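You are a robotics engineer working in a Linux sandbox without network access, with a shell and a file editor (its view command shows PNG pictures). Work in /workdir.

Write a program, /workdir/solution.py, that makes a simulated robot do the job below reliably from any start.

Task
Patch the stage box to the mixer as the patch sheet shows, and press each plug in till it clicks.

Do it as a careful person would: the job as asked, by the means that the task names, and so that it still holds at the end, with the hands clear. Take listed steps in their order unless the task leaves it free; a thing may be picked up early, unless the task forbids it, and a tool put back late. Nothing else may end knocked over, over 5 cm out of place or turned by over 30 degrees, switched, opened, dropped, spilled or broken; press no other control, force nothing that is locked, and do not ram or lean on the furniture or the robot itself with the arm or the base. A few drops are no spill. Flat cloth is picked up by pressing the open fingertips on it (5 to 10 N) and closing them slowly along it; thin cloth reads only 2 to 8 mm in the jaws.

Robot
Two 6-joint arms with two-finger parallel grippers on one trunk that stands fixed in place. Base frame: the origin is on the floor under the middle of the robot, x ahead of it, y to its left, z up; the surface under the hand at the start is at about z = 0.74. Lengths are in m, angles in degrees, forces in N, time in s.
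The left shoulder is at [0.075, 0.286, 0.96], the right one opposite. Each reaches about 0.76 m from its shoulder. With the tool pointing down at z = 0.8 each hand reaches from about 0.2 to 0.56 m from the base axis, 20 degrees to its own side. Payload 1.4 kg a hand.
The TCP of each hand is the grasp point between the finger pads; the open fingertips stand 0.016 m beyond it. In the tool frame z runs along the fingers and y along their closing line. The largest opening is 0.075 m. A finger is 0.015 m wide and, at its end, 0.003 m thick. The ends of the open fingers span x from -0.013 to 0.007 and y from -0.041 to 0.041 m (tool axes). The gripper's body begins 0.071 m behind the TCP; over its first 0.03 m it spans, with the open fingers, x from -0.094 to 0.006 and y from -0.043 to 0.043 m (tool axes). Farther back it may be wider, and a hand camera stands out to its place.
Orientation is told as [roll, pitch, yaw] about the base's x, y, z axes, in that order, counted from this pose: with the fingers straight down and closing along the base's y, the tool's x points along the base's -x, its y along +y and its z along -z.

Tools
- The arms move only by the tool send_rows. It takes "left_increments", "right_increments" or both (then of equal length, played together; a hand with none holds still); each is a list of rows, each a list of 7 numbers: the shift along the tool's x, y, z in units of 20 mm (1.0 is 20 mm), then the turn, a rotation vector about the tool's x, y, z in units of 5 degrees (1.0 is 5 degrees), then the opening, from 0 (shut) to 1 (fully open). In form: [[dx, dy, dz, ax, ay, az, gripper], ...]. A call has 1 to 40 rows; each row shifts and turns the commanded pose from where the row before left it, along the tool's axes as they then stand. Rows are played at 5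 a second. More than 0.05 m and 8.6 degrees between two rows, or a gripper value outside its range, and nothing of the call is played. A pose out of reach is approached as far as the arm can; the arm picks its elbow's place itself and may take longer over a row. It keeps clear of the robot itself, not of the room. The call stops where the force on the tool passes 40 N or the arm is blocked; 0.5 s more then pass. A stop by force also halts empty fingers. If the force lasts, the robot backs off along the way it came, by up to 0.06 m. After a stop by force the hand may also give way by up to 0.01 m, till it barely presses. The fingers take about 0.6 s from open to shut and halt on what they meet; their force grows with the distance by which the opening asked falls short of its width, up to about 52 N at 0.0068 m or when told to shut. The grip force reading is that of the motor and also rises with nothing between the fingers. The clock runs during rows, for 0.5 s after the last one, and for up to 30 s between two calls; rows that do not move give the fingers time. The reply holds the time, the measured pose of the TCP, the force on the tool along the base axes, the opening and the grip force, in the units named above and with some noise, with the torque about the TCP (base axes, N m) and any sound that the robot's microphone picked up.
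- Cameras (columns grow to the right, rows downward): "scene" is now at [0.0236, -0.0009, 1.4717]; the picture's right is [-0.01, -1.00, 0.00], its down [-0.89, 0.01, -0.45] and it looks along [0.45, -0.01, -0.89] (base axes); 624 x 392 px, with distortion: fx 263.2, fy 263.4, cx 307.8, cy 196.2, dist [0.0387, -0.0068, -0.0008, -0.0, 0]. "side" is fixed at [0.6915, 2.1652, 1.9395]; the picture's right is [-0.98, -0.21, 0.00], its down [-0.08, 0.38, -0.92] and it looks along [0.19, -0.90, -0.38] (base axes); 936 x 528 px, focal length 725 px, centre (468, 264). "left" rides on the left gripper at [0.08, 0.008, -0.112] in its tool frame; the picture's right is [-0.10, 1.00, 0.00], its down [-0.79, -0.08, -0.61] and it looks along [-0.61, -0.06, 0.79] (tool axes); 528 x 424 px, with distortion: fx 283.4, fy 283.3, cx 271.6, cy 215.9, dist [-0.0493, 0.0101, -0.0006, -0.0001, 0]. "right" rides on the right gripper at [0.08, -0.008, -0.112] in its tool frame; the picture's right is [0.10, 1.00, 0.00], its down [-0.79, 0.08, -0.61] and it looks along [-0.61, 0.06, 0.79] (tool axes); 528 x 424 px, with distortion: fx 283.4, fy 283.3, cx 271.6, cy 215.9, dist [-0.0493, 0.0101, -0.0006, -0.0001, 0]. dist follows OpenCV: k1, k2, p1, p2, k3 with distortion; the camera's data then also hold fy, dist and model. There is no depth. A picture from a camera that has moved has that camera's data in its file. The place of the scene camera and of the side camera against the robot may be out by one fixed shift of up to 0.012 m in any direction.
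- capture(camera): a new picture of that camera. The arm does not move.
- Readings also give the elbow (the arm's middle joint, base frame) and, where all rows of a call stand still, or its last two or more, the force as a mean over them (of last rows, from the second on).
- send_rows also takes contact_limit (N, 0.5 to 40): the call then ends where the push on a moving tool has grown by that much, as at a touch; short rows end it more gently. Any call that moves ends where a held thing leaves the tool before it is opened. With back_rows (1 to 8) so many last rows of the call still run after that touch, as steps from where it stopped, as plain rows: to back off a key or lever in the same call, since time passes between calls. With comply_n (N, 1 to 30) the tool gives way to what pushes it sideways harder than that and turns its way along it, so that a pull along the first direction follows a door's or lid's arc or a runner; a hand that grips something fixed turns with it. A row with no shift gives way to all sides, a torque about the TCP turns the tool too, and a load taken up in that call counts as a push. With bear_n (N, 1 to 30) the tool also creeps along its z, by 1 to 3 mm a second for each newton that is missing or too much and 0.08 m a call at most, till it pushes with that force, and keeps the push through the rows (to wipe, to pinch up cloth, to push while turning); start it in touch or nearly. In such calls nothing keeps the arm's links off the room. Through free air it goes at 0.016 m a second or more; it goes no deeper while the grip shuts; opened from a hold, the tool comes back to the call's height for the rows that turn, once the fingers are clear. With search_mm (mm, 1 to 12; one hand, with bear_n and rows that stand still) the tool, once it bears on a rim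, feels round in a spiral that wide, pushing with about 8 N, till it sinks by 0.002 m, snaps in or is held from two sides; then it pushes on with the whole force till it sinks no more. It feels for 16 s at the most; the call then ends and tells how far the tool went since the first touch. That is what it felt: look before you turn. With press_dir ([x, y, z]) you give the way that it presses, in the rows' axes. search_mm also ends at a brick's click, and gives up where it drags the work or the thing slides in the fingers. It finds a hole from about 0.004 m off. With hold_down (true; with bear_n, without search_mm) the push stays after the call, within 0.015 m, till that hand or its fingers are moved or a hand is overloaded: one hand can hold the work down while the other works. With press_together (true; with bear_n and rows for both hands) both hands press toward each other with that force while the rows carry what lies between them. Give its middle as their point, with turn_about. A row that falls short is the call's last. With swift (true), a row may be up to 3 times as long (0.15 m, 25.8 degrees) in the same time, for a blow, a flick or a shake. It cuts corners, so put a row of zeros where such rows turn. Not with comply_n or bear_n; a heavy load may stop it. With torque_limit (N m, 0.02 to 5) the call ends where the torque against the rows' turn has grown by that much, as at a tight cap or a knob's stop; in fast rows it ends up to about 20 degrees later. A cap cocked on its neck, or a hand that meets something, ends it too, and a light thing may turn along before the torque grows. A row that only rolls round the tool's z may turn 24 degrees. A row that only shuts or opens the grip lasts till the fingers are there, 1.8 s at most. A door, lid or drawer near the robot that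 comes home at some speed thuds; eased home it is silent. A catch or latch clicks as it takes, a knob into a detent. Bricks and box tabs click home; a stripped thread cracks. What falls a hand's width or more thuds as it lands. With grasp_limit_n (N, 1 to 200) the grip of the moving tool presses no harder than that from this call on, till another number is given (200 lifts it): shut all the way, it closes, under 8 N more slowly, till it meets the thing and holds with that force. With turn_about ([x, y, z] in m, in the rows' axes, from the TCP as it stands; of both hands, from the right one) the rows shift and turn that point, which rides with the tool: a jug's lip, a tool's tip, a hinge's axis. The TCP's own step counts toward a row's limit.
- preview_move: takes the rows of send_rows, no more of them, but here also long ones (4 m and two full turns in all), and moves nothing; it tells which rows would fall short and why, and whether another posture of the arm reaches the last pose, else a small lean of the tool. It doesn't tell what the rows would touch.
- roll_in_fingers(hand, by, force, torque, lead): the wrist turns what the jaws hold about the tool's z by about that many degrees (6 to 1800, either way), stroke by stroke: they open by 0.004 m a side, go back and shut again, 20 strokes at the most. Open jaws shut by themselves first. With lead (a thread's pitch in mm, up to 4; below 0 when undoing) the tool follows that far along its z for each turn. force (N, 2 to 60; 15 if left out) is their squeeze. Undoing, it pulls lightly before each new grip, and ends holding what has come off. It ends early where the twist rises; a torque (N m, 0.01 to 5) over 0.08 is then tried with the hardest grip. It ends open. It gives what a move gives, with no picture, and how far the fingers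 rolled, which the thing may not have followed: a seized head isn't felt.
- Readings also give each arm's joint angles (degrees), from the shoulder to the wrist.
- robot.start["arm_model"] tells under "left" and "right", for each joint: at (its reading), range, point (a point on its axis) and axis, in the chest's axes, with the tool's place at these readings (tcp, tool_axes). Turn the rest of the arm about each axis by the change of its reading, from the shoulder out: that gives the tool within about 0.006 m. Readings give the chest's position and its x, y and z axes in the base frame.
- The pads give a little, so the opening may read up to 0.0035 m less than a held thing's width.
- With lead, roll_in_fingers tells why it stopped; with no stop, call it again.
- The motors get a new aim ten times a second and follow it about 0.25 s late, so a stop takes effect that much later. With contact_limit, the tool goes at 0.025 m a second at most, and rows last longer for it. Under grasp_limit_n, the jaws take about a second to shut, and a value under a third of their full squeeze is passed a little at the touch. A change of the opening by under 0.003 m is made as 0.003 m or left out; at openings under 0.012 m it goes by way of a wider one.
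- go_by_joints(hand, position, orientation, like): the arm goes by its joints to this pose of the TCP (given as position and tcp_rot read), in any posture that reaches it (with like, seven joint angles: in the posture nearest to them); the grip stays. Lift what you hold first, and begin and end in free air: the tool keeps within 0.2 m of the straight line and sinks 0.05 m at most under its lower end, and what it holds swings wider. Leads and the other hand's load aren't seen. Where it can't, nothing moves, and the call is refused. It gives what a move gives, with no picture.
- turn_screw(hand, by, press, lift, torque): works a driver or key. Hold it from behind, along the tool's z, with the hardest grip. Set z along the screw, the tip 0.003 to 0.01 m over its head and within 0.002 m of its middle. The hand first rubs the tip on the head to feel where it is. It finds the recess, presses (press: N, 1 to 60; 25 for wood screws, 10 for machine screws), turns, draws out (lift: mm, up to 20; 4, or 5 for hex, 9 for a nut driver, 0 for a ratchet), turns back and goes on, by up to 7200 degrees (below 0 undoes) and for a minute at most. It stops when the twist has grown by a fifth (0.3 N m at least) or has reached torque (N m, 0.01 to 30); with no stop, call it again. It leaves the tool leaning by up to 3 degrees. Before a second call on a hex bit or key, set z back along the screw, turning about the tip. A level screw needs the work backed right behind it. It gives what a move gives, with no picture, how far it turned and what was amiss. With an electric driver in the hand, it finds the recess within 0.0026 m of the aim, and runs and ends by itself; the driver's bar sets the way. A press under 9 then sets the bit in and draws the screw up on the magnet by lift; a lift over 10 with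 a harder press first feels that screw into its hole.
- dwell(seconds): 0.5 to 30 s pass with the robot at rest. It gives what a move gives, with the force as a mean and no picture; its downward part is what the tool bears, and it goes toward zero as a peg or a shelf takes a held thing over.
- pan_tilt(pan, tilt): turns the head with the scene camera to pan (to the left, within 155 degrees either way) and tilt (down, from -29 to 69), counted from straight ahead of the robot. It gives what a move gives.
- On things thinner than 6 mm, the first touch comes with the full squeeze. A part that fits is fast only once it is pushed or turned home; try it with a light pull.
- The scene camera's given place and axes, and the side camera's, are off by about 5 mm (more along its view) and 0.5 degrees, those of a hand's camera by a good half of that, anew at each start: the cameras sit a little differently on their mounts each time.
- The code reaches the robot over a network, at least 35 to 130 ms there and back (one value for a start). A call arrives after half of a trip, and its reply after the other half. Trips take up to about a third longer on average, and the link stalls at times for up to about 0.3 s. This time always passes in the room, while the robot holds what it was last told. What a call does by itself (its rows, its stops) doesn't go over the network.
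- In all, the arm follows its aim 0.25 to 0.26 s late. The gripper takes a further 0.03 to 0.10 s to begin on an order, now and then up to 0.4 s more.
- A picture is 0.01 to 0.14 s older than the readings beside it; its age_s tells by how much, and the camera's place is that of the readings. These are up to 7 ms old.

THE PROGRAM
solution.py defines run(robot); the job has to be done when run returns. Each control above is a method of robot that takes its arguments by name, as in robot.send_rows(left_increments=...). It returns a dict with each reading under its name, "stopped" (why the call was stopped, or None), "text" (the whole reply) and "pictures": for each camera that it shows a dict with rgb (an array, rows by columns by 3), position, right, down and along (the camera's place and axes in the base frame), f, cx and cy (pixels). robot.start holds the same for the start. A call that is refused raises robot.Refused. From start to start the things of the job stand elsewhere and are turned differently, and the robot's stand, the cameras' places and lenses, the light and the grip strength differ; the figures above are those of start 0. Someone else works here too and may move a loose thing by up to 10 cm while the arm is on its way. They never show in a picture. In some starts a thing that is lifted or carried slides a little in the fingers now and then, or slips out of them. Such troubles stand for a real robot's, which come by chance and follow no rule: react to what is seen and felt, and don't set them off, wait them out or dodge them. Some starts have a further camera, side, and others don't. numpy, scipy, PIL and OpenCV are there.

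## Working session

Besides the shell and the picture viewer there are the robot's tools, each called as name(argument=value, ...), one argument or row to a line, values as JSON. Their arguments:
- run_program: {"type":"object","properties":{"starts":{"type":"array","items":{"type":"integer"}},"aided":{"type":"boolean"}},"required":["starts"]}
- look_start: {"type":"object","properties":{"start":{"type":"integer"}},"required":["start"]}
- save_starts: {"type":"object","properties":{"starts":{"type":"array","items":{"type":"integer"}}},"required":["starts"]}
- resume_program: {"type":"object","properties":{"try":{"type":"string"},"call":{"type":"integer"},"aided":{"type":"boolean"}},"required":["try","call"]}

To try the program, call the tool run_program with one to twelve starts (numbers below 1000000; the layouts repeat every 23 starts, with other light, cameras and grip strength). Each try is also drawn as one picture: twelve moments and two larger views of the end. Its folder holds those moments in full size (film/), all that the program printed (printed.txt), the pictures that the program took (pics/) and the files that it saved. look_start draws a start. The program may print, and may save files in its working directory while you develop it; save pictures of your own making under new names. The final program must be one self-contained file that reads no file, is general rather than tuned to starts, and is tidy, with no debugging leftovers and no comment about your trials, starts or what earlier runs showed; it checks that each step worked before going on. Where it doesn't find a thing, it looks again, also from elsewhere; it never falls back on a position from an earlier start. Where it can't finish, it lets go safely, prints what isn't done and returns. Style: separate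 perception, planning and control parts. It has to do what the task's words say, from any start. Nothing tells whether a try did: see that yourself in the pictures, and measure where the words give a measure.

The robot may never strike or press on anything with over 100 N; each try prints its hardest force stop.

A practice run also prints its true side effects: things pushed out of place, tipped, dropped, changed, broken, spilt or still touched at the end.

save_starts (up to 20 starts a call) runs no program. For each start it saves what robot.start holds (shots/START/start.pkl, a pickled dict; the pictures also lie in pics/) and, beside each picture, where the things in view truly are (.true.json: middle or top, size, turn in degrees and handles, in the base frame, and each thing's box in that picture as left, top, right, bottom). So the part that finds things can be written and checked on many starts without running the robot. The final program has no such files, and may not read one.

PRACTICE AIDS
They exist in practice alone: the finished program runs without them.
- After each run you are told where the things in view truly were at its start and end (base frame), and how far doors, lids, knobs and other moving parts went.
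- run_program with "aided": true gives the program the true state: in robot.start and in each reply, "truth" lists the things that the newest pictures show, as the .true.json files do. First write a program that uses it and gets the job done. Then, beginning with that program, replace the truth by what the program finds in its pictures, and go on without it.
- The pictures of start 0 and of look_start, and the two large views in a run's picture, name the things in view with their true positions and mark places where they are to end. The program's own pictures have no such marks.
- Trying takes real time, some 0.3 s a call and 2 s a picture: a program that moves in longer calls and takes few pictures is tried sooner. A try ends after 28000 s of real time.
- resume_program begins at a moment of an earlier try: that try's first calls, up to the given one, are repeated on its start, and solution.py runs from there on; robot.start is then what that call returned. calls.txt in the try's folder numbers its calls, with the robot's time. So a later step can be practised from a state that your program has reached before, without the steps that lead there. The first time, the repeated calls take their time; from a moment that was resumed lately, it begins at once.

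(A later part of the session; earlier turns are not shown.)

```bash
cd /workdir && cat src/60_space.py src/65_grasps.py
```

```text
# ======================================================================================================================
# Planning: free space and routes
# ======================================================================================================================

ROBOT_BODY = [Solid(box_corners((-0.3, 0.166), (-0.5, 0.5), (0.78, 0.862))),
              Solid(box_corners((-0.3, 0.12), (-0.42, 0.42), (0.86, 1.02))),
              Solid(box_corners((-0.3, 0.07), (-0.1, 0.1), (0.5, 1.6)))]
PANEL_SOLIDS = {name: Solid(box_corners(PANEL_X[name], (-PANEL_HALF_WIDTH, PANEL_HALF_WIDTH), (-PANEL_HEIGHT, 0)))
                for name in PANELS}
KNOBS = box_corners((-52 * MM, -77 * MM, -107 * MM, -122 * MM, -137 * MM), SOCKET_Y, (-1 * MM,))
PLUG_SPINE = np.linspace(-5 * MM, TAIL - 5 * MM, 6)[:, None] * Z
CORD_LENGTH = 0.42
HELD_OPENING = 19 * MM
JOINT_STIFFNESS = np.array([80, 80, 80, 10, 10, 10])

# The point to which a held plug's cord leads, and how far from there the plug's tail may be taken.
Leash = namedtuple("Leash", "point length")


def ramp(value, good, bad):
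    """0 at a good value and better, 1 at a bad one, and growing as a square."""
    return np.maximum((value - good) / (bad - good), 0) ** 2


@lru_cache(maxsize=None)
def gripper_points(hand, millimetres):
    return np.vstack([solid.points for solid in gripper_solids(hand, millimetres)])


class Posture:
    """An arm at many joint angles (n x 6): points on its gripper, and balls that stand for its links and its load."""

    def __init__(self, hand, joints, opening, grasp=None):
        self.hand, self.joints, self.opening = hand, np.atleast_2d(joints), opening
        self.tool, links = arm_links(hand, self.joints)
        self.points = apply(self.tool, gripper_points(hand, round(opening / MM)))
        _, elbow, root, end, wrist = np.moveaxis(links, 1, 0)
        self.balls = np.stack([elbow, wrist] + [root + share * (end - root) for share in np.linspace(0, 1, 7)], 1)
        self.radii = np.array([0.045, 0.042] + [0.04] * 7)
        self.load = self.balls[:, :0] if grasp is None else apply(self.tool @ inverse(grasp), PLUG_SPINE)
        self.balls = np.concatenate([self.balls, self.load], 1)
        self.radii = np.r_[self.radii, [PLUG_RADIUS] * self.load.shape[1]]

    def gap_to_points(self, points, radii=0.0):
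        return (gripper_gap(self.hand, self.opening, apply(inverse(self.tool), points)) - radii).min(-1)

    def gap_to_arm(self, other):
        apart = np.linalg.norm(self.balls[:, :, None] - other.balls[:, None], axis=-1) - self.radii[:, None] - other.radii
        gaps = [apart.min((1, 2))]
        near = np.linalg.norm(self.tool[:, :3, 3] - other.tool[:, :3, 3], axis=-1).min() < 0.42
        for a, b in ((self, other), (other, self)):
            gaps += [a.gap_to_points(b.balls, b.radii)] + ([a.gap_to_points(b.points)] if near else [])
        return np.min(np.broadcast_arrays(*gaps), 0)


class Room:
    """What stands in the arms' way: the table, the panels, the sheet, the plugs that are in and the robot's trunk."""

    def __init__(self, calibration):
        self.calibration = calibration
        self.sheet = Solid(box_corners((0.56, 0.9), (-0.4, 0.3), (0.7, 1.08)))
        self.seated = []

    def keep_off_sheet(self, pose=None):
        """Takes the sheet for a tent at a pose, or for one that fills the space behind the stage box."""
        if pose is None:
            wedge = [(x + 0.3 * z, y, z) for x in (0.075, 0.3) for y in (-0.3, 0.3) for z in (-0.05, 0.28)]
            self.sheet = Solid(apply(self.calibration.panel("stage box"), wedge))
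        else:
            face = apply(pose, box_corners(SHEET_X, SHEET_Y, [5 * MM]))
            self.sheet = Solid(np.vstack([face, face + 0.3 * X]))

    def gap(self, posture):
        """The arm's distance from everything but the table. The robot keeps off its own body by its joints as read."""
        as_read = forward(posture.hand, self.calibration.read_joints(posture.hand, posture.joints))
        solids = [(posture.tool @ inverse(as_read), solid) for solid in ROBOT_BODY] + [(np.eye(4), self.sheet)]
        solids += [(self.calibration.panel(name), PANEL_SOLIDS[name]) for name in self.calibration.place_of]
        gaps = []
        for pose, solid in solids:
            gaps.append(solid.gap(apply(inverse(pose), posture.points)).min(1))
            gaps.append((solid.gap(apply(inverse(pose), posture.balls)) - posture.radii).min(1))
        bumps = [apply(plug.socket(self.calibration), PLUG_SPINE) for plug in self.seated]
        bumps += [apply(self.calibration.panel("mixer"), KNOBS)] if "mixer" in self.calibration.place_of else []
        if bumps:
            bumps = np.vstack(bumps)
            gaps.append(posture.gap_to_points(bumps, PLUG_RADIUS))
            gaps.append((np.linalg.norm(posture.balls[:, :, None] - bumps, axis=-1).min(2) - posture.radii).min(1) - PLUG_RADIUS)
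        return np.min(gaps, 0)

    def gap_to_cords(self, points):
        """Roughly how far points are from the cords that rise from seated plugs and arch between them."""
        cords = [np.full(3, np.inf)]
        for plug in self.seated:
            start, end = (apply(end.socket(self.calibration), TAIL * Z) for end in (plug, plug.partner))
            shares = (0, 0.15, 0.3, 0.45) if plug.partner in self.seated else (0,)
            cords += [start] + [start + 0.04 * Z + share * (end - start) for share in shares]
        return np.linalg.norm(points[..., None, :] - cords, axis=-1).min(-1)

    def gap_to_panels(self, points):
        return np.min([PANEL_SOLIDS[name].gap(apply(inverse(self.calibration.panel(name)), points)) for name in PANELS], 0)

    def ground(self, point):
        """The height of what lies under a point."""
        table = self.calibration.table()
        return table + PANEL_HEIGHT * (self.gap_to_panels(np.r_[point[:2], table + 0.02]) < 0)

    def height(self, posture, tips=True):
        """The arm's height over the table, with or without its fingertips."""
        counted = tips | (gripper_points(posture.hand, round(posture.opening / MM))[:, 2] < -20 * MM)
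        lowest = np.minimum(posture.points[:, counted, 2].min(1), (posture.balls[..., 2] - posture.radii).min(1))
        return lowest - self.calibration.table()

    def depth_in_cords(self, posture):
        """How deep the gripper is in the space in which cords lie and arch."""
        depth, points = 0.05 - self.height(posture), np.concatenate([posture.points, posture.load], 1)
        for plug in self.seated:
            offset = points - plug.socket(self.calibration)[:3, 3]
            depth = np.maximum(depth, np.minimum(0.145 - offset[..., 2], 0.14 - np.hypot(offset[..., 0], offset[..., 1])).max(1))
        return np.maximum(depth, 0)

    def pushing_aim(self, hand, pose, point, force):
        """The aim, in joints as read, at which the soft arm stands at a pose and pushes with a force through a point of
        its tool; and how far that aim keeps from the robot's body, into which the robot would not follow it."""
        joints = self.calibration.read_joints(hand, solve_joints(hand, pose)[0])
        points = apply(forward(hand, joints + 1e-5 * np.eye(7, 6, -1)), point)
        aim = np.clip(joints + (points[1:] - points[0]) @ force / 1e-5 / JOINT_STIFFNESS, JOINT_LOW, JOINT_HIGH)
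        gripper = Posture(hand, aim, HELD_OPENING).points
        return aim, min(solid.gap(gripper).min() for solid in ROBOT_BODY)


def joint_line(a, b, step):
    count = max(1, int(np.ceil(np.abs((b - a) * (1.5, 1.5, 1.5, 1, 1, 1)).max() / step)))
    return a + np.arange(1, count + 1)[:, None] / count * (b - a)


def plan_route(room, hand, start, goal, opening, other, grasp=None, leash=None):
    """Joint angles to pass through on the way to the goal, clear of the room and of the other arm's posture."""
    def measures(joints):
        posture = Posture(hand, joints, opening, grasp)
        gap = np.minimum(np.minimum(room.gap(posture), room.height(posture)), posture.gap_to_arm(other))
        overreach = np.zeros(len(gap))
        if leash is not None:
            tails = apply(posture.tool @ inverse(grasp), TAIL * Z)
            overreach = np.maximum(np.linalg.norm(tails - leash.point, axis=-1) - leash.length + 0.01, 0)
        return gap, room.depth_in_cords(posture), overreach

    def raised(pose, height):
        """The pose lifted to a height, and pointed outward as far as the arm needs to get there."""
        across = unit(np.cross(pose[:3, 3] - arm_base(hand), Z))
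        poses = frame(turn_about(across, np.arange(0, 50, 8) * DEG) @ pose[:3, :3], pose[:3, 3] + max(height - pose[2, 3], 0.02) * Z)
        return poses[np.argmax(solve_joints(hand, poses)[1] > 5 * DEG)]

    end_gaps, _, end_overreach = measures(np.array([start, goal]))
    first, last = forward(hand, start), forward(hand, goal)
    middle, table = forward(hand, (start + goal) / 2), room.calibration.table()
    drawn_back = first @ shift(z=-0.06), last @ shift(z=-0.06)
    options = [[], drawn_back[:1], drawn_back[1:]]
    for height in table + np.array([0.15, 0.22, 0.29]):
        options += [[raised(first, height)], [raised(last, height)], [raised(middle, height)],
                    [raised(first, height), raised(last, height)]]
    random, plain = np.random.default_rng(0), len(options)
    for poses in [[middle], [first, last], drawn_back[:1], drawn_back, [first], [first, middle, last]] * 20:
        options.append([frame(position=random.normal((0, 0.03 * SIDE[hand], 0.05), 0.05)) @ pose
                        @ frame(turn(random.normal(0, 0.2, 3))) for pose in poses])
    best, least = None, np.inf
    for number, vias in enumerate(options):
        if number >= plain and least < np.inf and not best[1]:
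            break
        joints, margins = solve_joints(hand, np.array(vias).reshape(-1, 4, 4))
        corners = [start, *joints, goal]
        length = np.linalg.norm(np.diff(corners, axis=0), axis=1).sum()
        if (margins < 3 * DEG).any() or length > least:
            continue
        path = np.vstack([joint_line(a, b, 5 * DEG) for a, b in zip(corners, corners[1:])])
        gap, depth, overreach = measures(path)
        tools = forward(hand, path)
        allowed = np.min([max(end_gap, -5 * MM) + 0.15 * separation(end, tools)[0] - 2 * MM
                          for end, end_gap in zip((first, last), end_gaps)] + [np.full(len(path), 0.025)], 0)
        stretch = max(overreach.max() - end_overreach.max(), 0)
        crowding = np.maximum(allowed - gap, 0).max()
        sideways = np.linalg.norm(np.diff(np.vstack([first[:2, 3], tools[:, :2, 3]]), axis=0), axis=1)
        cost = length + depth @ (1.5 + 400 * sideways) + 60 * stretch + 200 * crowding
        if (gap > np.minimum(allowed, 6 * MM)).all() and cost < least:
            best, least = (corners[1:], crowding > 5 * MM or stretch > 0.02), cost
    if best is None:
        raise Trouble(f"no free way for the {hand} arm")
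    return best[0]


GAZE = unit(np.array([-0.33, 0, 0.94]))


def camera_views(hand, target, distance, rotations):
    """Tool poses, one for each rotation, that show a point above the fingers in the hand's picture."""
    return frame(rotations, target - rotations @ CAMERA_MOUNT[hand][:3, 3] - distance * (rotations @ GAZE))


def plan_view(room, hand, target, distance, rotation, other, roll_weight=0.3):
    """Joint angles for a look at a point, as near as may be to the wished distance and tool rotation, and their cost."""
    random = np.random.default_rng(0)
    turns = np.vstack([np.zeros(3), random.normal(0, 1, (600, 3)) * random.uniform(0.05, 0.5, (600, 1))])
    farther = np.r_[0, random.uniform(0, 1, 600) ** 3 * 0.12]
    rotations = rotation @ turn(turns)
    joints, margins = solve_joints(hand, camera_views(hand, target, (distance + farther)[:, None], rotations))
    costs = (np.linalg.norm(rotations @ GAZE - rotation @ GAZE, axis=1) + roll_weight * np.linalg.norm(turns, axis=1)
             + 5 * farther + ramp(margins, 15 * DEG, 4 * DEG))
    order = [k for k in np.argsort(costs)[:120] if margins[k] > 6 * DEG]
    if not order:
        return None, np.inf
    posture = Posture(hand, joints[order], FULL_OPENING)
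    gap = np.minimum(np.minimum(room.gap(posture), room.height(posture)), posture.gap_to_arm(other))
    costs = np.where(gap > 0.02, costs[order] + 10 * room.depth_in_cords(posture), np.inf)
    return joints[order[costs.argmin()]], costs.min()


# ======================================================================================================================
# Planning: grasps, hand-overs and insertions
# ======================================================================================================================
# A grasp is the tool's pose in the plug's frame. A plug goes in from a grasp of its rear with the camera facing the
# stripe. Two hands fit on one plug only if one has its rear and the other its front, so they take turns at the ends.

FRONT, REAR = 7 * MM, 35 * MM
PICK_SHAPES = [(FRONT, (90, 102, 114, 125, 135), (38, 29, 24)), (REAR, (60, 72, 85, 100), (38, 29, 24))]
CRAMPED_PICK_SHAPES = [(-1 * MM, (75, 90, 105), (29, 24)), (21 * MM, (75, 95), (29, 24)), (42 * MM, (70, 90), (29, 24)),
                       (TAIL + 8 * MM, (70, 90, 110), (26, 15, 11)), (TAIL + 20 * MM, (70, 90, 110), (30, 20))]
MOVING_ASIDE = 6
TAKING_OPENING, LEAVING_OPENING, BACK_OFF = 44 * MM, 32 * MM, 50 * MM


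def grasp_pose(along, lean, bearing, depth=10 * MM):
    """The fingers cross the plug's axis `along` it and reach `depth` past it. They lean from the way the nose points
    by `lean` (below 0: with the camera toward the cord) and come from `bearing` round the axis, counted from the stripe."""
    rotation = turn((bearing + np.pi * (lean < 0)) * Z) @ turn((np.pi - lean) * Y)
    crossing = np.array([1.5 * MM, 0, FINGERTIP - (depth - 5.5 * MM * abs(np.cos(lean))) / abs(np.sin(lean))])
    return frame(rotation, along * Z - rotation @ crossing)


def holds_rear(grasp):
    return apply(grasp, 8 * MM * Z)[2] > (FRONT + REAR) / 2


def holds_cord(grasp):
    return apply(grasp, 8 * MM * Z)[2] > TAIL


def stands_in(pose, socket):
    """Whether a plug at a pose stands in a socket, home or not."""
    return separation(pose, socket)[0] < 0.02 and pose[2, 2] > np.cos(15 * DEG)


REAR_BEARINGS = np.array([0, 15, -15, 30, -30, 45, -45, 75, -75, 110, -110, 145, -145, 180]) * DEG
REAR_GRASPS = np.array([grasp_pose(REAR, lean * DEG, bearing) for lean in (32, 45) for bearing in REAR_BEARINGS]
                       + [grasp_pose(REAR + 3 * MM, 19 * DEG, bearing) for bearing in REAR_BEARINGS[:7]])
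FRONT_GRASPS = np.array([grasp_pose(FRONT, lean * DEG, bearing * DEG) for lean in (-100, -120, -140)
                         for bearing in range(0, 360, 30)])


def meeting_poses(count=14000):
    """Poses of a plug in the air between the hands."""
    random = np.random.default_rng(0)
    return frame(Rotation.random(count, random).as_matrix(), random.uniform((0.3, -0.26, 0.92), (0.48, 0.26, 1.05), (count, 3)))
< truncated lines 262-275 >
...st distance between the two grippers while each of the grasps takes over from the one held."""
    taker, gaps = OTHER[giver], []
    for back, away, openings in ((0, 0, (HELD_OPENING, TAKING_OPENING)), (0.025, 0, (HELD_OPENING, TAKING_OPENING)),
                                 (0, 0, (LEAVING_OPENING, HELD_OPENING)), (0, 0.025, (LEAVING_OPENING, HELD_OPENING))):
        relative = shift(z=away) @ inverse(held) @ grasps @ shift(z=-back)
        for hand, pose, opening, others in ((giver, relative, *openings), (taker, inverse(relative), *openings[::-1])):
            gaps.append(gripper_gap(hand, opening, apply(pose, gripper_points(OTHER[hand], round(others / MM)))).min(1))
    return np.min(gaps, 0)


class GraspPlanner:
    """Finds the cheapest way, through hand-overs, from a grasp of a plug to its socket."""

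    MEETINGS = meeting_poses()
    known_costs, known_gaps = {}, {}

    def __init__(self, room, socket, leash, setbacks, failed_meetings):
        """After setbacks the choices get a random part, so that what has failed is not simply tried again."""
        self.room, self.socket, self.leash, self.failed_meetings = room, socket, leash, failed_meetings
        self.random, self.doubt = np.random.default_rng(setbacks), min(0.5 * setbacks, 2.5)
        self.place_costs = self.place_cost(self.MEETINGS)
        self.values = {}

    def whim(self):
        return self.random.uniform(0, self.doubt)

    def hang(self, poses):
        """The way that the cord takes once it has left the plug."""
        to_leash = (self.leash.point - apply(poses, TAIL * Z)) / CORD_LENGTH
        return unit(2 * to_leash * np.linalg.norm(to_leash, axis=-1, keepdims=True) - Z)

    def leash_cost(self, poses):
        to_leash = self.leash.point - apply(poses, TAIL * Z)
        lead = np.linalg.norm(to_leash, axis=-1) + 0.03 * (1 - (unit(to_leash) * poses[..., :3, 2]).sum(-1))
        return ramp(self.leash.length - lead, 0.08, 0.01) + ramp(self.leash.length - lead, 0, -0.015) + 0.3 * (1 - poses[..., 0, 2])

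    def place_cost(self, poses):
        """How ill a plug's poses suit a hand-over; a cord that doubles back along the plug gets between the fingers."""
        costs = (self.leash_cost(poses) + 0.15 * separation(poses, self.socket)[1]
                 + ramp((self.hang(poses) * poses[..., :3, 2]).sum(-1), -0.35, -0.75))
        for failed in self.failed_meetings:
            distance, angle = separation(failed, poses)
            costs += np.exp(-(distance / 0.15) ** 2 - (angle / (40 * DEG)) ** 2)
        return costs

    def insertion_cost(self, hand, grasp):
        """Infinite where the plug cannot be put in, and seen going in, from this grasp."""
        camera = apply(grasp, CAMERA_MOUNT[hand][:3, 3])
        bearing = np.arctan2(-camera[1], -camera[0])
        if abs(bearing) > 58 * DEG or not 0.035 < camera[2] < 0.145 or not holds_rear(grasp):
            return np.inf
        joints, margins = solve_joints(hand, np.array([shift(z=-3 * MM), shift(z=0.045)]) @ self.socket @ grasp)
        if margins.min() < 4 * DEG:
            return np.inf
        gap = self.room.gap(Posture(hand, joints, LEAVING_OPENING)).min()
        if gap < 2 * MM:
            return np.inf
        to_body = self.room.pushing_aim(hand, self.socket @ grasp, inverse(grasp)[:3, 3], -28 * Z)[1]
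        to_cords = self.room.gap_to_cords(apply(self.socket, np.outer((1, 0.8, 0.6), camera)))
        return (ramp(margins.min(), 25 * DEG, 4 * DEG) + ramp(gap, 12 * MM, 2 * MM) + 0.6 * ramp(abs(bearing), 0, 50 * DEG)
                + 2 * ramp(to_body, 0.015, 0) + 1.5 * ramp(to_cords[0], 0.07, 0.025) + ramp(to_cords.min(), 0.04, 0.01)
                + 1.5 * ramp(camera[2], 0.125, 0.06) * np.clip((0.12 - to_cords.min()) / 0.05, 0, 1))

    def meeting_costs(self, hand, grasp, remember):
        key = hand, grasp.tobytes()
        costs = self.known_costs.get(key)
        if costs is None:
            costs = posture_cost(hand, self.MEETINGS @ grasp).astype(np.float32)
        if remember:
            self.known_costs[key] = costs
        return costs

    def hand_overs(self, giver, held, depth, remember=False):
        """The grasps that can take over from the one held, each with the cost from here to the socket, best first."""
        taker, grasps = OTHER[giver], FRONT_GRASPS if holds_rear(held) else REAR_GRASPS
        onward = np.array([self.value(taker, grasp, depth - 1, True) for grasp in grasps])
        if not np.isfinite(onward).any():
            return []
        key = giver, held.tobytes()
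        gaps = self.known_gaps[key] if key in self.known_gaps else grasps_gap(giver, held, grasps)
        if remember:
            self.known_gaps[key] = gaps
        giving = self.meeting_costs(giver, held, remember) + self.place_costs
        options = [(1 + rest + ramp(gap, 10 * MM, 3 * MM) + (giving + self.meeting_costs(taker, grasp, True)).min(), grasp)
                   for grasp, gap, rest in zip(grasps, gaps, onward) if gap > 3 * MM and rest < np.inf]
        return sorted((option for option in options if option[0] < np.inf), key=lambda option: option[0])

    def value(self, hand, grasp, depth=3, remember=False):
        """The cost from a grasp to the socket, with at most so many hand-overs."""
        key = hand, grasp.tobytes(), depth
        if key not in self.values:
            cost = self.insertion_cost(hand, grasp) if depth < 2 else self.value(hand, grasp, depth - 2, remember)
            if depth > 0 and cost > 2.5 + 1.5 * (depth > 1) and holds_rear(grasp) == (depth % 2 == 0):
                cost = min([cost] + [option[0] for option in self.hand_overs(hand, grasp, depth, remember)[:1]])
            self.values[key] = cost
        return self.values[key]

    def cost_to_go(self, hand, grasp):
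        return self.value(hand, grasp, 2 if holds_rear(grasp) else 3)

    def meeting(self, giver, held, grasp, near=None):
        """The best pose of the plug for a hand-over (rather near the given one), and its cost."""
        taker = OTHER[giver]

        def costs_of(poses):
            costs = posture_cost(giver, poses @ held) + posture_cost(taker, poses @ grasp) + self.place_cost(poses)
            costs += 0.3 * (posture_cost(giver, poses @ held @ shift(z=-BACK_OFF)) + posture_cost(taker, poses @ grasp @ shift(z=-BACK_OFF)))
            costs += 0.7 * holds_rear(grasp) * ramp((self.hang(poses) * (poses @ grasp)[:, :3, 0]).sum(1), 0.1, 0.8)
            if near is not None:
                distance, angle = separation(near, poses)
                costs += 3 * distance + 0.3 * angle
            return costs

        def checked(poses, count):
            costs = costs_of(poses)
            order = [k for k in np.argsort(costs)[:count] if costs[k] < np.inf]
            poses, costs = poses[order], costs[order]
            for back in (0, BACK_OFF) if order else ():
                giving, taking = (Posture(hand, solve_joints(hand, poses @ tool @ shift(z=-back))[0], TAKING_OPENING)
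                                  for hand, tool in ((giver, held), (taker, grasp)))
                links = np.linalg.norm(giving.balls[:, :, None] - taking.balls[:, None], axis=-1).min((1, 2)) - 0.085
                gap = np.min([links, self.room.gap(giving), self.room.gap(taking), giving.gap_to_points(taking.balls, taking.radii),
                              taking.gap_to_points(giving.balls, giving.radii)], 0)
                costs = costs + np.where(gap > 0.012, 0.5 * ramp(gap, 0.04, 0.012), np.inf)
                costs += 3 * (self.room.depth_in_cords(giving) + self.room.depth_in_cords(taking))
            order = np.argsort(costs)
            return poses[order], costs[order]

        poses, costs = checked(self.MEETINGS if near is None else np.concatenate([near[None], self.MEETINGS]), 60)
        for size in (1.0, 0.6, 0.3):
            if len(poses):
                seeds = np.repeat(poses[:6], 150, 0)
                steps = self.random.normal(0, size, (len(seeds), 6)) * ([0.025] * 3 + [0.2] * 3)
                steps[::150] = 0
                poses, costs = checked(seeds @ step_pose(steps), 50)
        return (poses[0], costs[0]) if len(poses) else (None, np.inf)

    def next_hand_over(self, giver, held, near=None):
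        """The other hand's grasp and the plug's pose for the next hand-over."""
        best, least = None, np.inf
        options = self.hand_overs(giver, held, 2 if holds_rear(held) else 3)
        giving = self.meeting_costs(giver, held, False) + self.place_costs
        for number, (cost, grasp) in enumerate(options[:12]):
            if number >= 4 and best is not None:
                break
            pose, meeting_cost = self.meeting(giver, held, grasp, near)
            cost += self.whim() + meeting_cost - (giving + self.meeting_costs(OTHER[giver], grasp, True)).min()
            if cost < least:
                best, least = (grasp, pose), cost
        if best is None:
            raise Trouble("no way to pass the plug to the other hand")
        return best

    def picks(self, pose, neighbours, failed):
        """Ways to pick up a plug at a pose, as (cost, hand, grasp, opening), best first. `neighbours` are points in
        other plugs that lie about, and `failed` are grasps that did not work. Where the plug lies cramped it may be
        taken anywhere, even by its cord, to be moved aside first."""
        if stands_in(pose, self.socket):
            return sorted(((self.insertion_cost(hand, grasp) + self.whim(), hand, grasp, LEAVING_OPENING) for hand in HANDS
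                           for grasp in REAR_GRASPS if self.insertion_cost(hand, grasp) < np.inf), key=lambda option: option[0])
        ranked = []
        for shapes in (PICK_SHAPES, CRAMPED_PICK_SHAPES):
            if ranked and ranked[0][0] < 5.5:
                break
            options = sorted((option for shape in shapes for option in self.picks_of_shape(pose, neighbours, *shape)),
                             key=lambda option: option[0])
            for cost, hand, grasp, opening in options:
                if cost < (ranked[0][0] - 1 if ranked else np.inf):
                    cost += sum(2.5 * np.exp(-(np.linalg.norm(grasp[:3, 3] - other[:3, 3]) / 0.01) ** 2) for other in failed)
                    cost += MOVING_ASIDE + 1 if holds_cord(grasp) else min(self.cost_to_go(hand, grasp), MOVING_ASIDE)
                    ranked = sorted(ranked + [(cost, hand, grasp, opening)], key=lambda option: option[0])
        return ranked

    def picks_of_shape(self, pose, neighbours, along, leans, openings):
        up, lying, crossing = np.arctan2(-pose[2, 1], -pose[2, 0]), abs(pose[2, 2]) < 0.3, apply(pose, along * Z)
        room_below = crossing[2] - self.room.ground(crossing) - 1.0 * MM
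        leans, tilts = (a.ravel() * DEG for a in np.meshgrid(np.outer(leans, (1, -1)), (0, 13, -13, 25, -25) if lying
                                                              else (0, 30, -30, 60, -60, 90, -90)))
        grasps = np.array([grasp_pose(along, lean, up + tilt, np.clip(room_below - 0.012 * abs(np.sin(tilt)), 5 * MM, 0.01))
                           for lean, tilt in zip(leans, tilts)])
        tools = np.stack([pose @ grasps, pose @ grasps @ shift(z=-0.022), pose @ grasps @ shift(z=-BACK_OFF),
                          shift(z=0.06) @ pose @ grasps])
        for hand in HANDS:
            joints, margins = solve_joints(hand, tools)
            usable = np.flatnonzero(margins.min(0) > 4 * DEG)
            if len(usable):
                crowding = np.array([self.crowding(Posture(hand, joints[:3, usable].reshape(-1, 6), opening * MM), neighbours)
                                     .reshape(3, -1).max(0) + 0.4 * rank ** 2 for rank, opening in enumerate(openings)])
                costs = (crowding.min(0) + ramp(margins[:, usable].min(0), 15 * DEG, 4 * DEG)
                         + np.abs(tilts[usable]) * (3 if lying else 0.5) + 1.5 * ramp(np.abs(leans[usable]), 110 * DEG, 160 * DEG))
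                for k, cost, rank in zip(usable, costs, crowding.argmin(0)):
                    yield cost + self.whim(), hand, grasps[k], openings[rank] * MM

    def crowding(self, posture, neighbours):
        """The cost of how near an arm, down at the table, comes to other things."""
        gap = np.minimum(self.room.gap(posture), self.room.height(posture, tips=False))
        to_plugs = posture.gap_to_points(neighbours, PLUG_RADIUS) if len(neighbours) else 1
        cost = ramp(gap, 0.01, 1 * MM) + ramp(gap, 0, -2 * MM) + np.minimum(1.5 * ramp(to_plugs, 5 * MM, 1 * MM), 14)
        return np.where(gap > -7 * MM, cost, np.inf)

    def way_aside(self, pose, neighbours):
        """A level shift that takes a plug to a nearby open place on the table."""
        ways = (np.arange(0.04, 0.3, 0.02)[:, None, None] * ring(np.arange(24) * 15 * DEG)).reshape(-1, 3)
        spines = apply(pose, PLUG_SPINE) * (1, 1, 0) + (self.room.calibration.table() + PLUG_RADIUS) * Z + ways[:, None]
        costs = (4 * np.linalg.norm(ways, axis=1) + 3 * ramp(self.room.gap_to_panels(spines).min(1), 0.07, 0.03)
                 + ramp(self.leash.length - np.linalg.norm(spines[:, -1] - self.leash.point, axis=1), 0.07, 0.02)
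                 + 5 * ramp(np.abs(apply(inverse(self.room.calibration.panel("mixer")), spines)[..., 0] + 0.04).max(1), 0.09, 0.13))
        if len(neighbours):
            costs += 2 * ramp(np.linalg.norm(spines[:, :, None] - neighbours, axis=-1).min((1, 2)), 0.06, 0.03)
        return ways[costs.argmin()]

    def resting_place(self, hand, held, now, neighbours):
        """A pose beside the mixer at which the plug can be let go, lying or with its nose on the table."""
        count, table = 3000, self.room.calibration.table()
        slopes = self.random.uniform(0, 75 * DEG, count)
        spots = self.random.uniform((-0.1, 0.21, 0), (0.05, 0.33, 0), (count, 3))
        spots[::2, 1] *= -1
        spots = apply(self.room.calibration.panel("mixer"), spots)
        spots[:, 2] = table + 3 * MM + PLUG_RADIUS * np.cos(slopes) + 0.045 * np.sin(slopes)
        poses = (lying_poses(spots, self.random.uniform(-np.pi, np.pi, count), slopes)
                 @ frame(turn_about(Z, self.random.normal(-np.arctan2(held[1, 2], held[0, 2]), 25 * DEG, count))))
        joints, margins = solve_joints(hand, np.stack([poses @ held, poses @ held @ shift(z=-BACK_OFF)]))
        distance, angle = separation(now, poses)
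        costs = self.leash_cost(poses) + ramp(margins.min(0), 20 * DEG, 5 * DEG) + slopes + 3 * distance + 0.2 * angle
        if len(neighbours):
            costs += ramp(np.linalg.norm(spots[:, None] - neighbours, axis=-1).min(1), 0.07, 0.04)
        for k in [k for k in np.argsort(costs) if margins[:, k].min() > 4 * DEG][:600]:
            if self.crowding(Posture(hand, joints[:, k], LEAVING_OPENING), neighbours).max() < 1:
                return poses[k]
        raise Trouble("no place to put the plug down")
```

```bash
cd /workdir && cat src/70_control.py src/00_head.py src/12_gripper.py dev/hooks.py
```

```text
# ======================================================================================================================
# Control
# ======================================================================================================================

ROW_UNITS = np.r_[[20 * MM] * 3, [5 * DEG] * 3]
JOINT_FRICTION = np.array([0.16, 0.3, 0.14, 0.18, 0.22, 0.16]) * DEG
PLUG_WIDTHS = (15 * MM, 22 * MM)


class Arms:
    """Moves the arms and takes their pictures. Joints and poses are the true ones, as far as the calibration knows.

    The robot takes steps from its last commanded pose, so that pose (the aim) is kept track of. Each joint's aim leads
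    its goal by what friction will hold it back.
    """

    def __init__(self, robot, calibration):
        self.robot, self.calibration, self.reading = robot, calibration, robot.start
        self.aims = {hand: self._read_pose(hand) for hand in HANDS}
        self.leads = {hand: np.zeros(6) for hand in HANDS}
        self.grips = {hand: FULL_OPENING for hand in HANDS}
        self.lags = {hand: np.zeros(3) for hand in HANDS}
        self.clicked = self.popped = False

    def _read_pose(self, hand):
        return frame(tool_rotation(*self.reading[f"{hand}_tcp_rot"]), self.reading[f"{hand}_position"])

    def _read_joints(self, hand):
        return solve_joints(hand, self._read_pose(hand))[0]

    def joints(self, hand):
        return self.calibration.true_joints(hand, self._read_joints(hand))

    def tool(self, hand):
        return forward(hand, self.joints(hand))

    def opening(self, hand):
        return max(self.reading[f"{hand}_gripper_width"], 0.0)

    def force(self, hand):
        return np.array(self.reading[f"{hand}_contact_force"])

    def holds_plug(self, hand):
        return self.grips[hand] == 0 and PLUG_WIDTHS[0] < self.opening(hand) < PLUG_WIDTHS[1]

    def heard(self, *sounds):
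        lines = [line for line in self.reading["text"].splitlines() if line.startswith("heard")]
        return any(sound in line for line in lines for sound in sounds)

    def picture(self, hand):
        picture = Picture(self.robot.capture(camera=hand)["pictures"][hand])
        picture.hand, picture.read = hand, solve_joints(hand, picture.pose @ inverse(CAMERA_MOUNT[hand]))[0]
        return self.place(picture)

    def place(self, picture):
        """Sets the camera and the grippers of the newest picture where the calibration puts them."""
        hand, other = picture.hand, OTHER[picture.hand]
        picture.tool = forward(hand, self.calibration.true_joints(hand, picture.read))
        picture.pose = picture.tool @ self.calibration.mount(hand)
        picture.grippers = [(hand, picture.tool, self.opening(hand)), (other, self.tool(other), self.opening(other))]
        return picture

    def _send(self, hand, aims, **options):
        """Leads the aim through some poses and rests on the last. Returns whether the call ran to its end."""
        poses = [self.aims[hand]]
        for aim in aims:
            distance, angle = separation(poses[-1], aim)
            poses += list(straight_path(poses[-1], aim, 1 + int(max(distance / 0.048, angle / (8.3 * DEG)))))
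        steps = step_between(np.array(poses), np.array(poses[1:] + poses[-1:]))
        rows = [[*map(float, step / ROW_UNITS), self.grips[hand] / FULL_OPENING] for step in steps]
        try:
            self.reading = self.robot.send_rows(**{f"{hand}_increments": rows}, **options)
        except self.robot.Refused as refusal:
            raise Trouble(f"the {hand} arm refused a move: {refusal}") from refusal
        self.aims[hand], self.popped = poses[-1], self.popped or self.heard("pop")
        self.clicked = self.heard("snap", "click") or self.clicked and not self.heard("pop")
        if self.reading["stopped"]:
            self._take_up_aim(hand)
        return not self.reading["stopped"]

    def _take_up_aim(self, hand):
        self.aims[hand] = forward(hand, self._read_joints(hand) + self.leads[hand])

    def grip(self, hand, opening):
        """Sets the fingers; 0 shuts them with their full force."""
        if opening != self.grips[hand]:
            self.grips[hand] = opening
            self._send(hand, [self.aims[hand]] * 2)

    def relax(self, hand):
        """Makes the pose at which the arm stands its aim, so that it no longer pulls or pushes."""
        with suppress(self.robot.Refused):
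            self.reading = self.robot.go_by_joints(hand=hand, position=self.reading[f"{hand}_position"],
                                                   orientation=self.reading[f"{hand}_tcp_rot"],
                                                   like=self.reading[f"{hand}_joint angles"])
        self._take_up_aim(hand)

    def follow(self, hand, path, pace=1.0, stride=30, leeway=15 * MM, **options):
        """Goes along closely spaced joint angles, checking after each stride of rows that hold a plug or run low.
        Returns whether the arm got to their end; where it is held back by more than the leeway, it gives way."""
        read = np.vstack([self._read_joints(hand), self.calibration.read_joints(hand, path)])
        distance, angle = separation(*(forward(hand, part) for part in (read[:-1], read[1:])))
        progress = np.r_[0, np.cumsum(np.maximum(distance / 0.032, angle / (6 * DEG)))] / pace
        marks = np.linspace(0, progress[-1], int(progress[-1]) + 2)
        read = np.stack([np.interp(marks, progress, column) for column in read.T], 1)
        made_up = np.zeros(3)
        while len(read) > 1:
            wary = self.holds_plug(hand) | (forward(hand, read[1:])[:, 2, 3] < self.calibration.table() + 0.2)
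            rows = min(np.searchsorted(np.cumsum(wary), stride) + 1, 30)
            part, read, aims = read[:rows + 1], read[rows:], [self.aims[hand]]
            for before, joints in zip(part, part[1:]):
                self.leads[hand] = np.clip(self.leads[hand] + 3 * (joints - before), -JOINT_FRICTION, JOINT_FRICTION)
                aims.append(forward(hand, joints + self.leads[hand]))
            if not self._send(hand, aims[1:], **options):
                return False
            goal, now = forward(hand, part[-1]), self._read_pose(hand)
            self.lags[hand] = made_up + (now - goal)[:3, 3]
            if np.linalg.norm(self.lags[hand]) > leeway:
                self._send(hand, aims[-2:-5:-1])
                self.relax(hand)
                return False
            self.aims[hand] = aims[-1] @ step_pose(0.35 * step_between(goal, now))
            made_up += 0.35 * (now - goal)[:3, 3]
        return True

    def travel(self, hand, corners):
        """Goes through joint angles; with a plug in the hand slowly, as its cord may catch."""
        corners = [self.joints(hand), *corners]
        path = np.vstack([joint_line(a, b, DEG) for a, b in zip(corners, corners[1:])])
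        if not self.follow(hand, path, 0.7 if self.holds_plug(hand) else 1, 3, 18 * MM):
            raise HeldUp(hand)

    def move(self, hand, goal, pace=0.5, **options):
        """Takes the tool straight to a pose, or as far as it reaches. Returns whether it got there."""
        path, margins = solve_joints(hand, straight_path(self.tool(hand), goal, 20))
        reached = np.cumprod(margins > min(0, margins[0] - 0.2 * DEG)).astype(bool)
        return reached.any() and self.follow(hand, path[reached], pace, **options) and reached.all()

    def settle(self, hand, goal, tolerance, point=np.zeros(3), way=Z, tries=5):
        """Goes to a pose and corrects till a point of the tool is that near its place across the given way."""
        for _ in range(tries):
            if not self.move(hand, goal):
                raise Trouble(f"the {hand} hand did not get to its place")
            miss = apply(inverse(goal) @ self.tool(hand), point) - point
            if np.linalg.norm(np.cross(miss, way)) < tolerance and abs(miss @ way) < 2 * tolerance:
                break

    def push(self, hand, aim):
        """Leads the aim to joint angles, as read, that the arm is not expected to get to."""
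        self.leads[hand] = np.zeros(6)
        aims = forward(hand, joint_line(solve_joints(hand, self.aims[hand])[0], aim, 1.5 * DEG))
        self._send(hand, aims[::-1 - len(aims) // 30][::-1])
"""Patches the stage box to the mixer as the patch sheet shows.

The arms calibrate themselves on the two panels and the sheet is read. Each plug is then picked off the table,
passed from hand to hand until one hand holds its rear end the right way round, lined up over its socket by that
hand's camera and pressed home. Lengths are in metres and angles in radians, unless a name says otherwise.
"""
from collections import namedtuple
from contextlib import suppress
from copy import copy
from functools import lru_cache

import cv2
import numpy as np
from scipy.spatial import ConvexHull
from scipy.spatial.transform import Rotation

HANDS = ("left", "right")
OTHER = {"left": "right", "right": "left"}
SIDE = {"left": 1, "right": -1}
MM = 0.001
DEG = np.pi / 180
X, Y, Z = np.eye(3)


class Trouble(Exception):
    """A step did not work out."""


class PanelMoved(Trouble):
    """A panel was not seen in its place."""


class HeldUp(Trouble):
    """Something held an arm back on its way."""

    def __init__(self, hand):
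        super().__init__(f"the {hand} arm was held up on its way")
        self.hand = hand


class Solid:
    """A convex solid: its bounding planes, and points on its edges."""

    def __init__(self, corners, spacing=0.02):
        corners = np.asarray(corners, float)
        hull = ConvexHull(corners)
        self.planes = np.unique(hull.equations.round(5), axis=0)
        touching = np.abs(corners @ self.planes[:, :3].T + self.planes[:, 3]) < 1e-4
        lines = [(a, b) for i, a in enumerate(corners) for j, b in enumerate(corners[:i])
                 if (touching[i] & touching[j]).sum() >= 2]
        self.points = np.vstack([corners] + [np.linspace(a, b, 2 + int(np.linalg.norm(b - a) / spacing))[1:-1]
                                             for a, b in lines])

    def gap(self, points):
        """A lower bound on the distance of points from the solid, negative inside."""
        return (points @ self.planes[:, :3].T + self.planes[:, 3]).max(-1)


def box_corners(x, y, z):
    return np.array([(a, b, c) for a in x for b in y for c in z], float)


FULL_OPENING = 75 * MM
FINGERTIP = 16 * MM
CAMERA_MOUNT = {"left": step_pose([0.08018, 0.00765, -0.11135, -0.49633, -0.54757, 1.60148]),
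                "right": step_pose([0.08079, -0.00806, -0.11138, -0.53319, -0.48375, 1.41534])}
FINGER_SECTIONS = [((-4, 7), (0, 2.5), (16,)), ((-29, 7), (0.5, 7.5), (-12,)), ((-61, 7), (2, 22), (-47,)),
                   ((-86, 7), (3, 24), (-66,))]


@lru_cache(maxsize=None)
def gripper_solids(hand, millimetres):
    """Fingers, body and camera of a gripper in its tool frame, for an opening in whole millimetres."""
    sections = [box_corners(*section) + millimetres / 2 * Y for section in FINGER_SECTIONS]
    parts = [np.vstack(part) * (1, side, 1) for side in (-1, 1) for part in (sections[:2], sections[1:])]
    parts += [box_corners((-94, 7), (-50, 50), (-86, -64)), box_corners((-80, -8), (-36, 36), (-160, -86))]
    solids = [Solid(part * MM, 0.012 if k in (0, 2) else 0.02) for k, part in enumerate(parts)]
    camera = apply(CAMERA_MOUNT[hand], box_corners((-14, 14), (-14, 14), (-26, 2)) * MM)
    stalk = box_corners((-10, 80), (-5, 5), (-128, -116)) * MM + 8 * MM * SIDE[hand] * Y
    return solids + [Solid(stalk), Solid(camera)]


def gripper_gap(hand, opening, points):
    """How far points, given in the tool frame, are from the gripper."""
    return np.min([solid.gap(points) for solid in gripper_solids(hand, round(opening / MM))], 0)


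@lru_cache(maxsize=None)
def gripper_planes(hand, millimetres):
    """The planes of a gripper's solids in one array; those with fewer planes repeat some."""
    solids = gripper_solids(hand, millimetres)
    return np.array([np.resize(solid.planes, (max(len(solid.planes) for solid in solids), 4)) for solid in solids])


def gripper_hides(hand, opening, eye, points, margin):
    """Whether the gripper, grown by a margin, lies between the eye and each point; all in the tool frame."""
    planes = gripper_planes(hand, round(opening / MM))
    start = planes[..., :3] @ eye + planes[..., 3] - margin
    apart = start.max(1) > 14 * MM
    rate = planes[apart, :, :3] @ (points - eye).T
    crossing = -start[apart, :, None] / np.where(np.abs(rate) < 1e-9, 1e-9, rate)
    enter = np.maximum(np.where(rate < 0, crossing, 0).max(1), 0)
    return (enter < np.minimum(np.where(rate >= 0, crossing, 1).min(1), 1)).any(0)


import pickle, time, traceback
np.set_printoptions(precision=1,suppress=True,linewidth=220)
DEV={'n':0,'call':0,'fits':[],'truth':{},'pics':{},'depth':0}
CAP=2100
SC=np.r_[[1000]*3,[1/DEG]*3]
def desc(g):
    z=g[:3,2];b=np.arccos(-z[2])/DEG*(1 if g[2,0]<0 else -1);c=apply(g,CAMERA_MOUNT['left'][:3,3]*[1,0,1])
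    return '%s%.0f b%.0f f%.0f'%('R' if holds_rear(g) else 'N',apply(g,8*MM*Z)[2]*1000,b,np.arctan2(z[1],z[0])/DEG)
LOG=[]
def say(*a):
    if not LOG: LOG.append(open('log.txt','w'))
    LOG[0].write(' '*DEV['depth']+' '.join(str(x) for x in a)+'\n');LOG[0].flush()
import builtins
def print(*a):
    say('!!',*a)
    if ' plug: ' not in str(a[0]) or 'Traceback' in str(a[0]): builtins.print(*a)
class TimeUp(BaseException): pass
class Spy:
    def __init__(s,r): s.r=r;s.start=r.start;s.Refused=r.Refused
    def capture(s,camera):
        r=s.r.capture(camera=camera);DEV['n']+=1;DEV['call']+=1
        for t in r.get('truth',[]): DEV['truth'][t['name']]=t
        return r
    def send_rows(s,**k):
        if DEV.get('preview') and len(list(k.values())[0])>4:
            t=s.r.preview_move(**{a:b for a,b in k.items() if 'incr' in a})['text'];DEV['call']+=1
            if 'short' in t or DEV['preview']==1: say('PREVIEW',t[:600]);DEV['preview']=2
        r=s.r.send_rows(**k);DEV['call']+=1
        if r['clock']>CAP: raise TimeUp()
        h='left' if 'left_increments' in k else 'right'
        extra=[l for l in r['text'].split('\n') if l.strip() and not l.startswith(('left','right','chest','head','clock'))]
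        F=np.array(r[h+'_contact_force'])
        if extra or r['stopped'] or len(k)>1 or np.linalg.norm(F)>18: say('#%d'%DEV['call'],h,{a:b for a,b in k.items() if 'incr' not in a and a!='press_dir'},'t%.0f'%r['clock'],'F',F,'w',r[h+'_gripper_width'],'STOP' if r['stopped'] else '',r['stopped'] or '',extra)
        return r
    def go_by_joints(s,**k):
        DEV['call']+=1
        try: r=s.r.go_by_joints(**k)
        except Exception as e: say('RELAX REFUSED',e);raise
        extra=[l for l in r['text'].split('\n') if l.strip() and not l.startswith(('left','right','chest','head','clock'))]
        d=(np.array(r[k['hand']+'_position'])-k['position'])*1000
        if any('heard' in l for l in extra) or r['stopped'] or abs(d).max()>12: say('RELAX',d,r['stopped'],extra)
        return r
    def __getattr__(s,n): return getattr(s.r,n)
def wrap(cls,name,after=None,before=None):
    f=getattr(cls,name)
    def g(self,*a,**k):
        if before: say('>',name,before(self,*a,**k));DEV['depth']+=1
        try: r=f(self,*a,**k)
        finally:
            if before: DEV['depth']-=1
        if after:
            t=after(self,r,*a,**k)
            if t: say(name,t)
        return r
    setattr(cls,name,g)
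def _pic(self,p,hand):
    p.n=DEV['n'];DEV['pics'][p.n]=dict(pose=p.pose,grippers=p.grippers,hand=hand,call=DEV['call'],read=p.read,focal=p.focal,centre=p.centre,distortion=p.distortion)
wrap(Arms,'picture',_pic)
_fp=fit_plug
def fit_plug(picture,colour,kind,prior,stiff,*a,**k):
    f=_fp(picture,colour,kind,prior,stiff,*a,**k)
    if kind:
        DEV['fits'].append(('plug',picture.n,picture.pose,colour,kind,f.pose,f.with_stripe,prior,stiff))
        say('pic%d %s fit'%(picture.n,picture.hand),colour,kind,'share %.2f n%.0f sc%.1f fr%.2f st%d'%(f.share,f.count,f.score,f.front,f.with_stripe),step_between(prior,f.pose)*SC,'' if f.good() else 'BAD')
    return f
_fps=find_plugs
def find_plugs(picture,colour,*a):
    r=_fps(picture,colour,*a)
    for f in r:
        DEV['fits'].append(('plug',picture.n,picture.pose,colour,f.kind() or 'female',f.pose,f.with_stripe,None,None));say(' found',colour,f.kind(),'fr%.2f s%.2f n%.0f sc%.1f st%d'%(f.front,f.share,f.count,f.score,f.with_stripe),f.pose[:3,3]*1000,f.pose[:3,2])
    return r
def _scan(self,r,p,*a):
    o=[]
    for pl in r:
        t=DEV['truth'].get(str(pl));o.append('%s%s%s%s'%(pl.colour[0],pl.kind[0],(pl.middle()*1000).round().astype(int),'' if not t else 'e%.0f'%(1000*np.linalg.norm(pl.middle()-t['centre']))))
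    return 'pic%d '%p.n+' '.join(o)
wrap(Job,'scan',_scan)
_fpa=fit_panel
def fit_panel(picture,name,pose,a,b):
    f=_fpa(picture,name,pose,a,b)
    if b<=2*DEG and a>2.5*MM:
        DEV['fits'].append(('panel',picture.n,picture.pose,name,f.pose));say('pic%d'%picture.n,name,'share %.2f n%.0f/%.0f'%(f.share,f.count,f.expected),step_between(pose,f.pose)*SC)
    return f
for _n in ('pick','insert','hand_over','locate','put_down','pull_aside','recover','try_socket','tug','free_cord','drive_home'): wrap(Job,_n,before=lambda s,p,*a,**k:'%s call%d t%.0f cpu%.0f'%(p,DEV['call'],s.arms.reading['clock'],time.process_time()))
wrap(Job,'study_grasp',lambda s,r,p,*a,**k:'%s %s w%.1f'%(s.hand,desc(s.held),s.arms.opening(s.hand)*1000))
wrap(Job,'sight_socket',lambda s,r,p,*a,**k:'tip %s tilt %s F %s'%(r[1]*1000,step_between(r[0],p.pose)[3:]/DEG,s.arms.force(s.hand)))
wrap(GraspPlanner,'picks',lambda s,r,*a:['%.1f %s %s o%.0f'%(c,h,desc(g),o*1000) for c,h,g,o in r[:2]] or 'none')
wrap(GraspPlanner,'next_hand_over',lambda s,r,g,held,*a:'%s at %s gap %.0f'%(desc(r[0]),(r[1][:3,3]*1000).round(),grasps_gap(g,held,r[0][None])[0]*1000))
wrap(Arms,'settle',lambda s,r,h,goal,*a,**k:'%s'%(step_between(goal,s.tool(h))*SC))
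wrap(Arms,'follow',lambda s,r,h,path,*a,**k:('lag %s F %s'%(s.lags[h]*1000,s.force(h)) if np.linalg.norm(s.lags[h])>0.008 else '') if r else 'FAILED lag '+str(s.lags[h]*1000)+' %s miss %s goal %s q %s now %s'%(h,step_between(forward(h,path[-1]),s.tool(h))*SC,forward(h,path[-1])[:3,3]*1000,s.calibration.read_joints(h,path[-1])/DEG,s._read_joints(h)/DEG))
wrap(Job,'press',lambda s,r,p,socket,held,d,f:'%dN %s'%(f,step_between(socket,s.arms.tool(s.hand)@inverse(held))*SC))
def dump(job=None):
    pickle.dump({'fits':DEV['fits'],'pics':DEV['pics'],'panels':job and {n:job.calibration.panel(n) for n in job.calibration.place_of},'cal':job and job.calibration.__dict__|{'mount_fits':{}},'plugs':job and {str(p):p.pose for p in job.plugs}},open('log.pkl','wb'))

for _n in ('find_panel_again','survey','calibrate','read_sheet','inspect','withdraw'): wrap(Job,_n,before=lambda s,*a,**k:'%s call%d t%.0f cpu%.0f'%(a,DEV['call'],s.arms.reading['clock'],time.process_time()))
wrap(Calibration,'add_sight',lambda s,r,hand,read,cam,name,fit,moved:'pic%d %s %s s%.2f %s %s'%(DEV['n'],hand,name,fit.share,fit.pose[:3,3]*1000,'NEW PLACE' if moved else ''))
wrap(Job,'look_into_sockets',lambda s,r,*a:{str(p):round(h*1000,1) for p,h in r.items()} or 'nothing')
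wrap(Job,'read_sheet',lambda s,r:[(str(p),p.index) for p in s.plugs])
wrap(Job,'__init__',lambda s,r,*a:DEV.update(job=s))
_run=run
def run(robot):
    try: _run(Spy(robot))
    except TimeUp: print('TIME UP')
    except Exception: print(traceback.format_exc())
    job=DEV['job']
    import resource
    print('SEATED',len(job.room.seated),*['%s%s%d'%(p.colour[0],p.kind[0].upper(),p.setbacks) for p in job.plugs if p.setbacks])
    dump(job)
```

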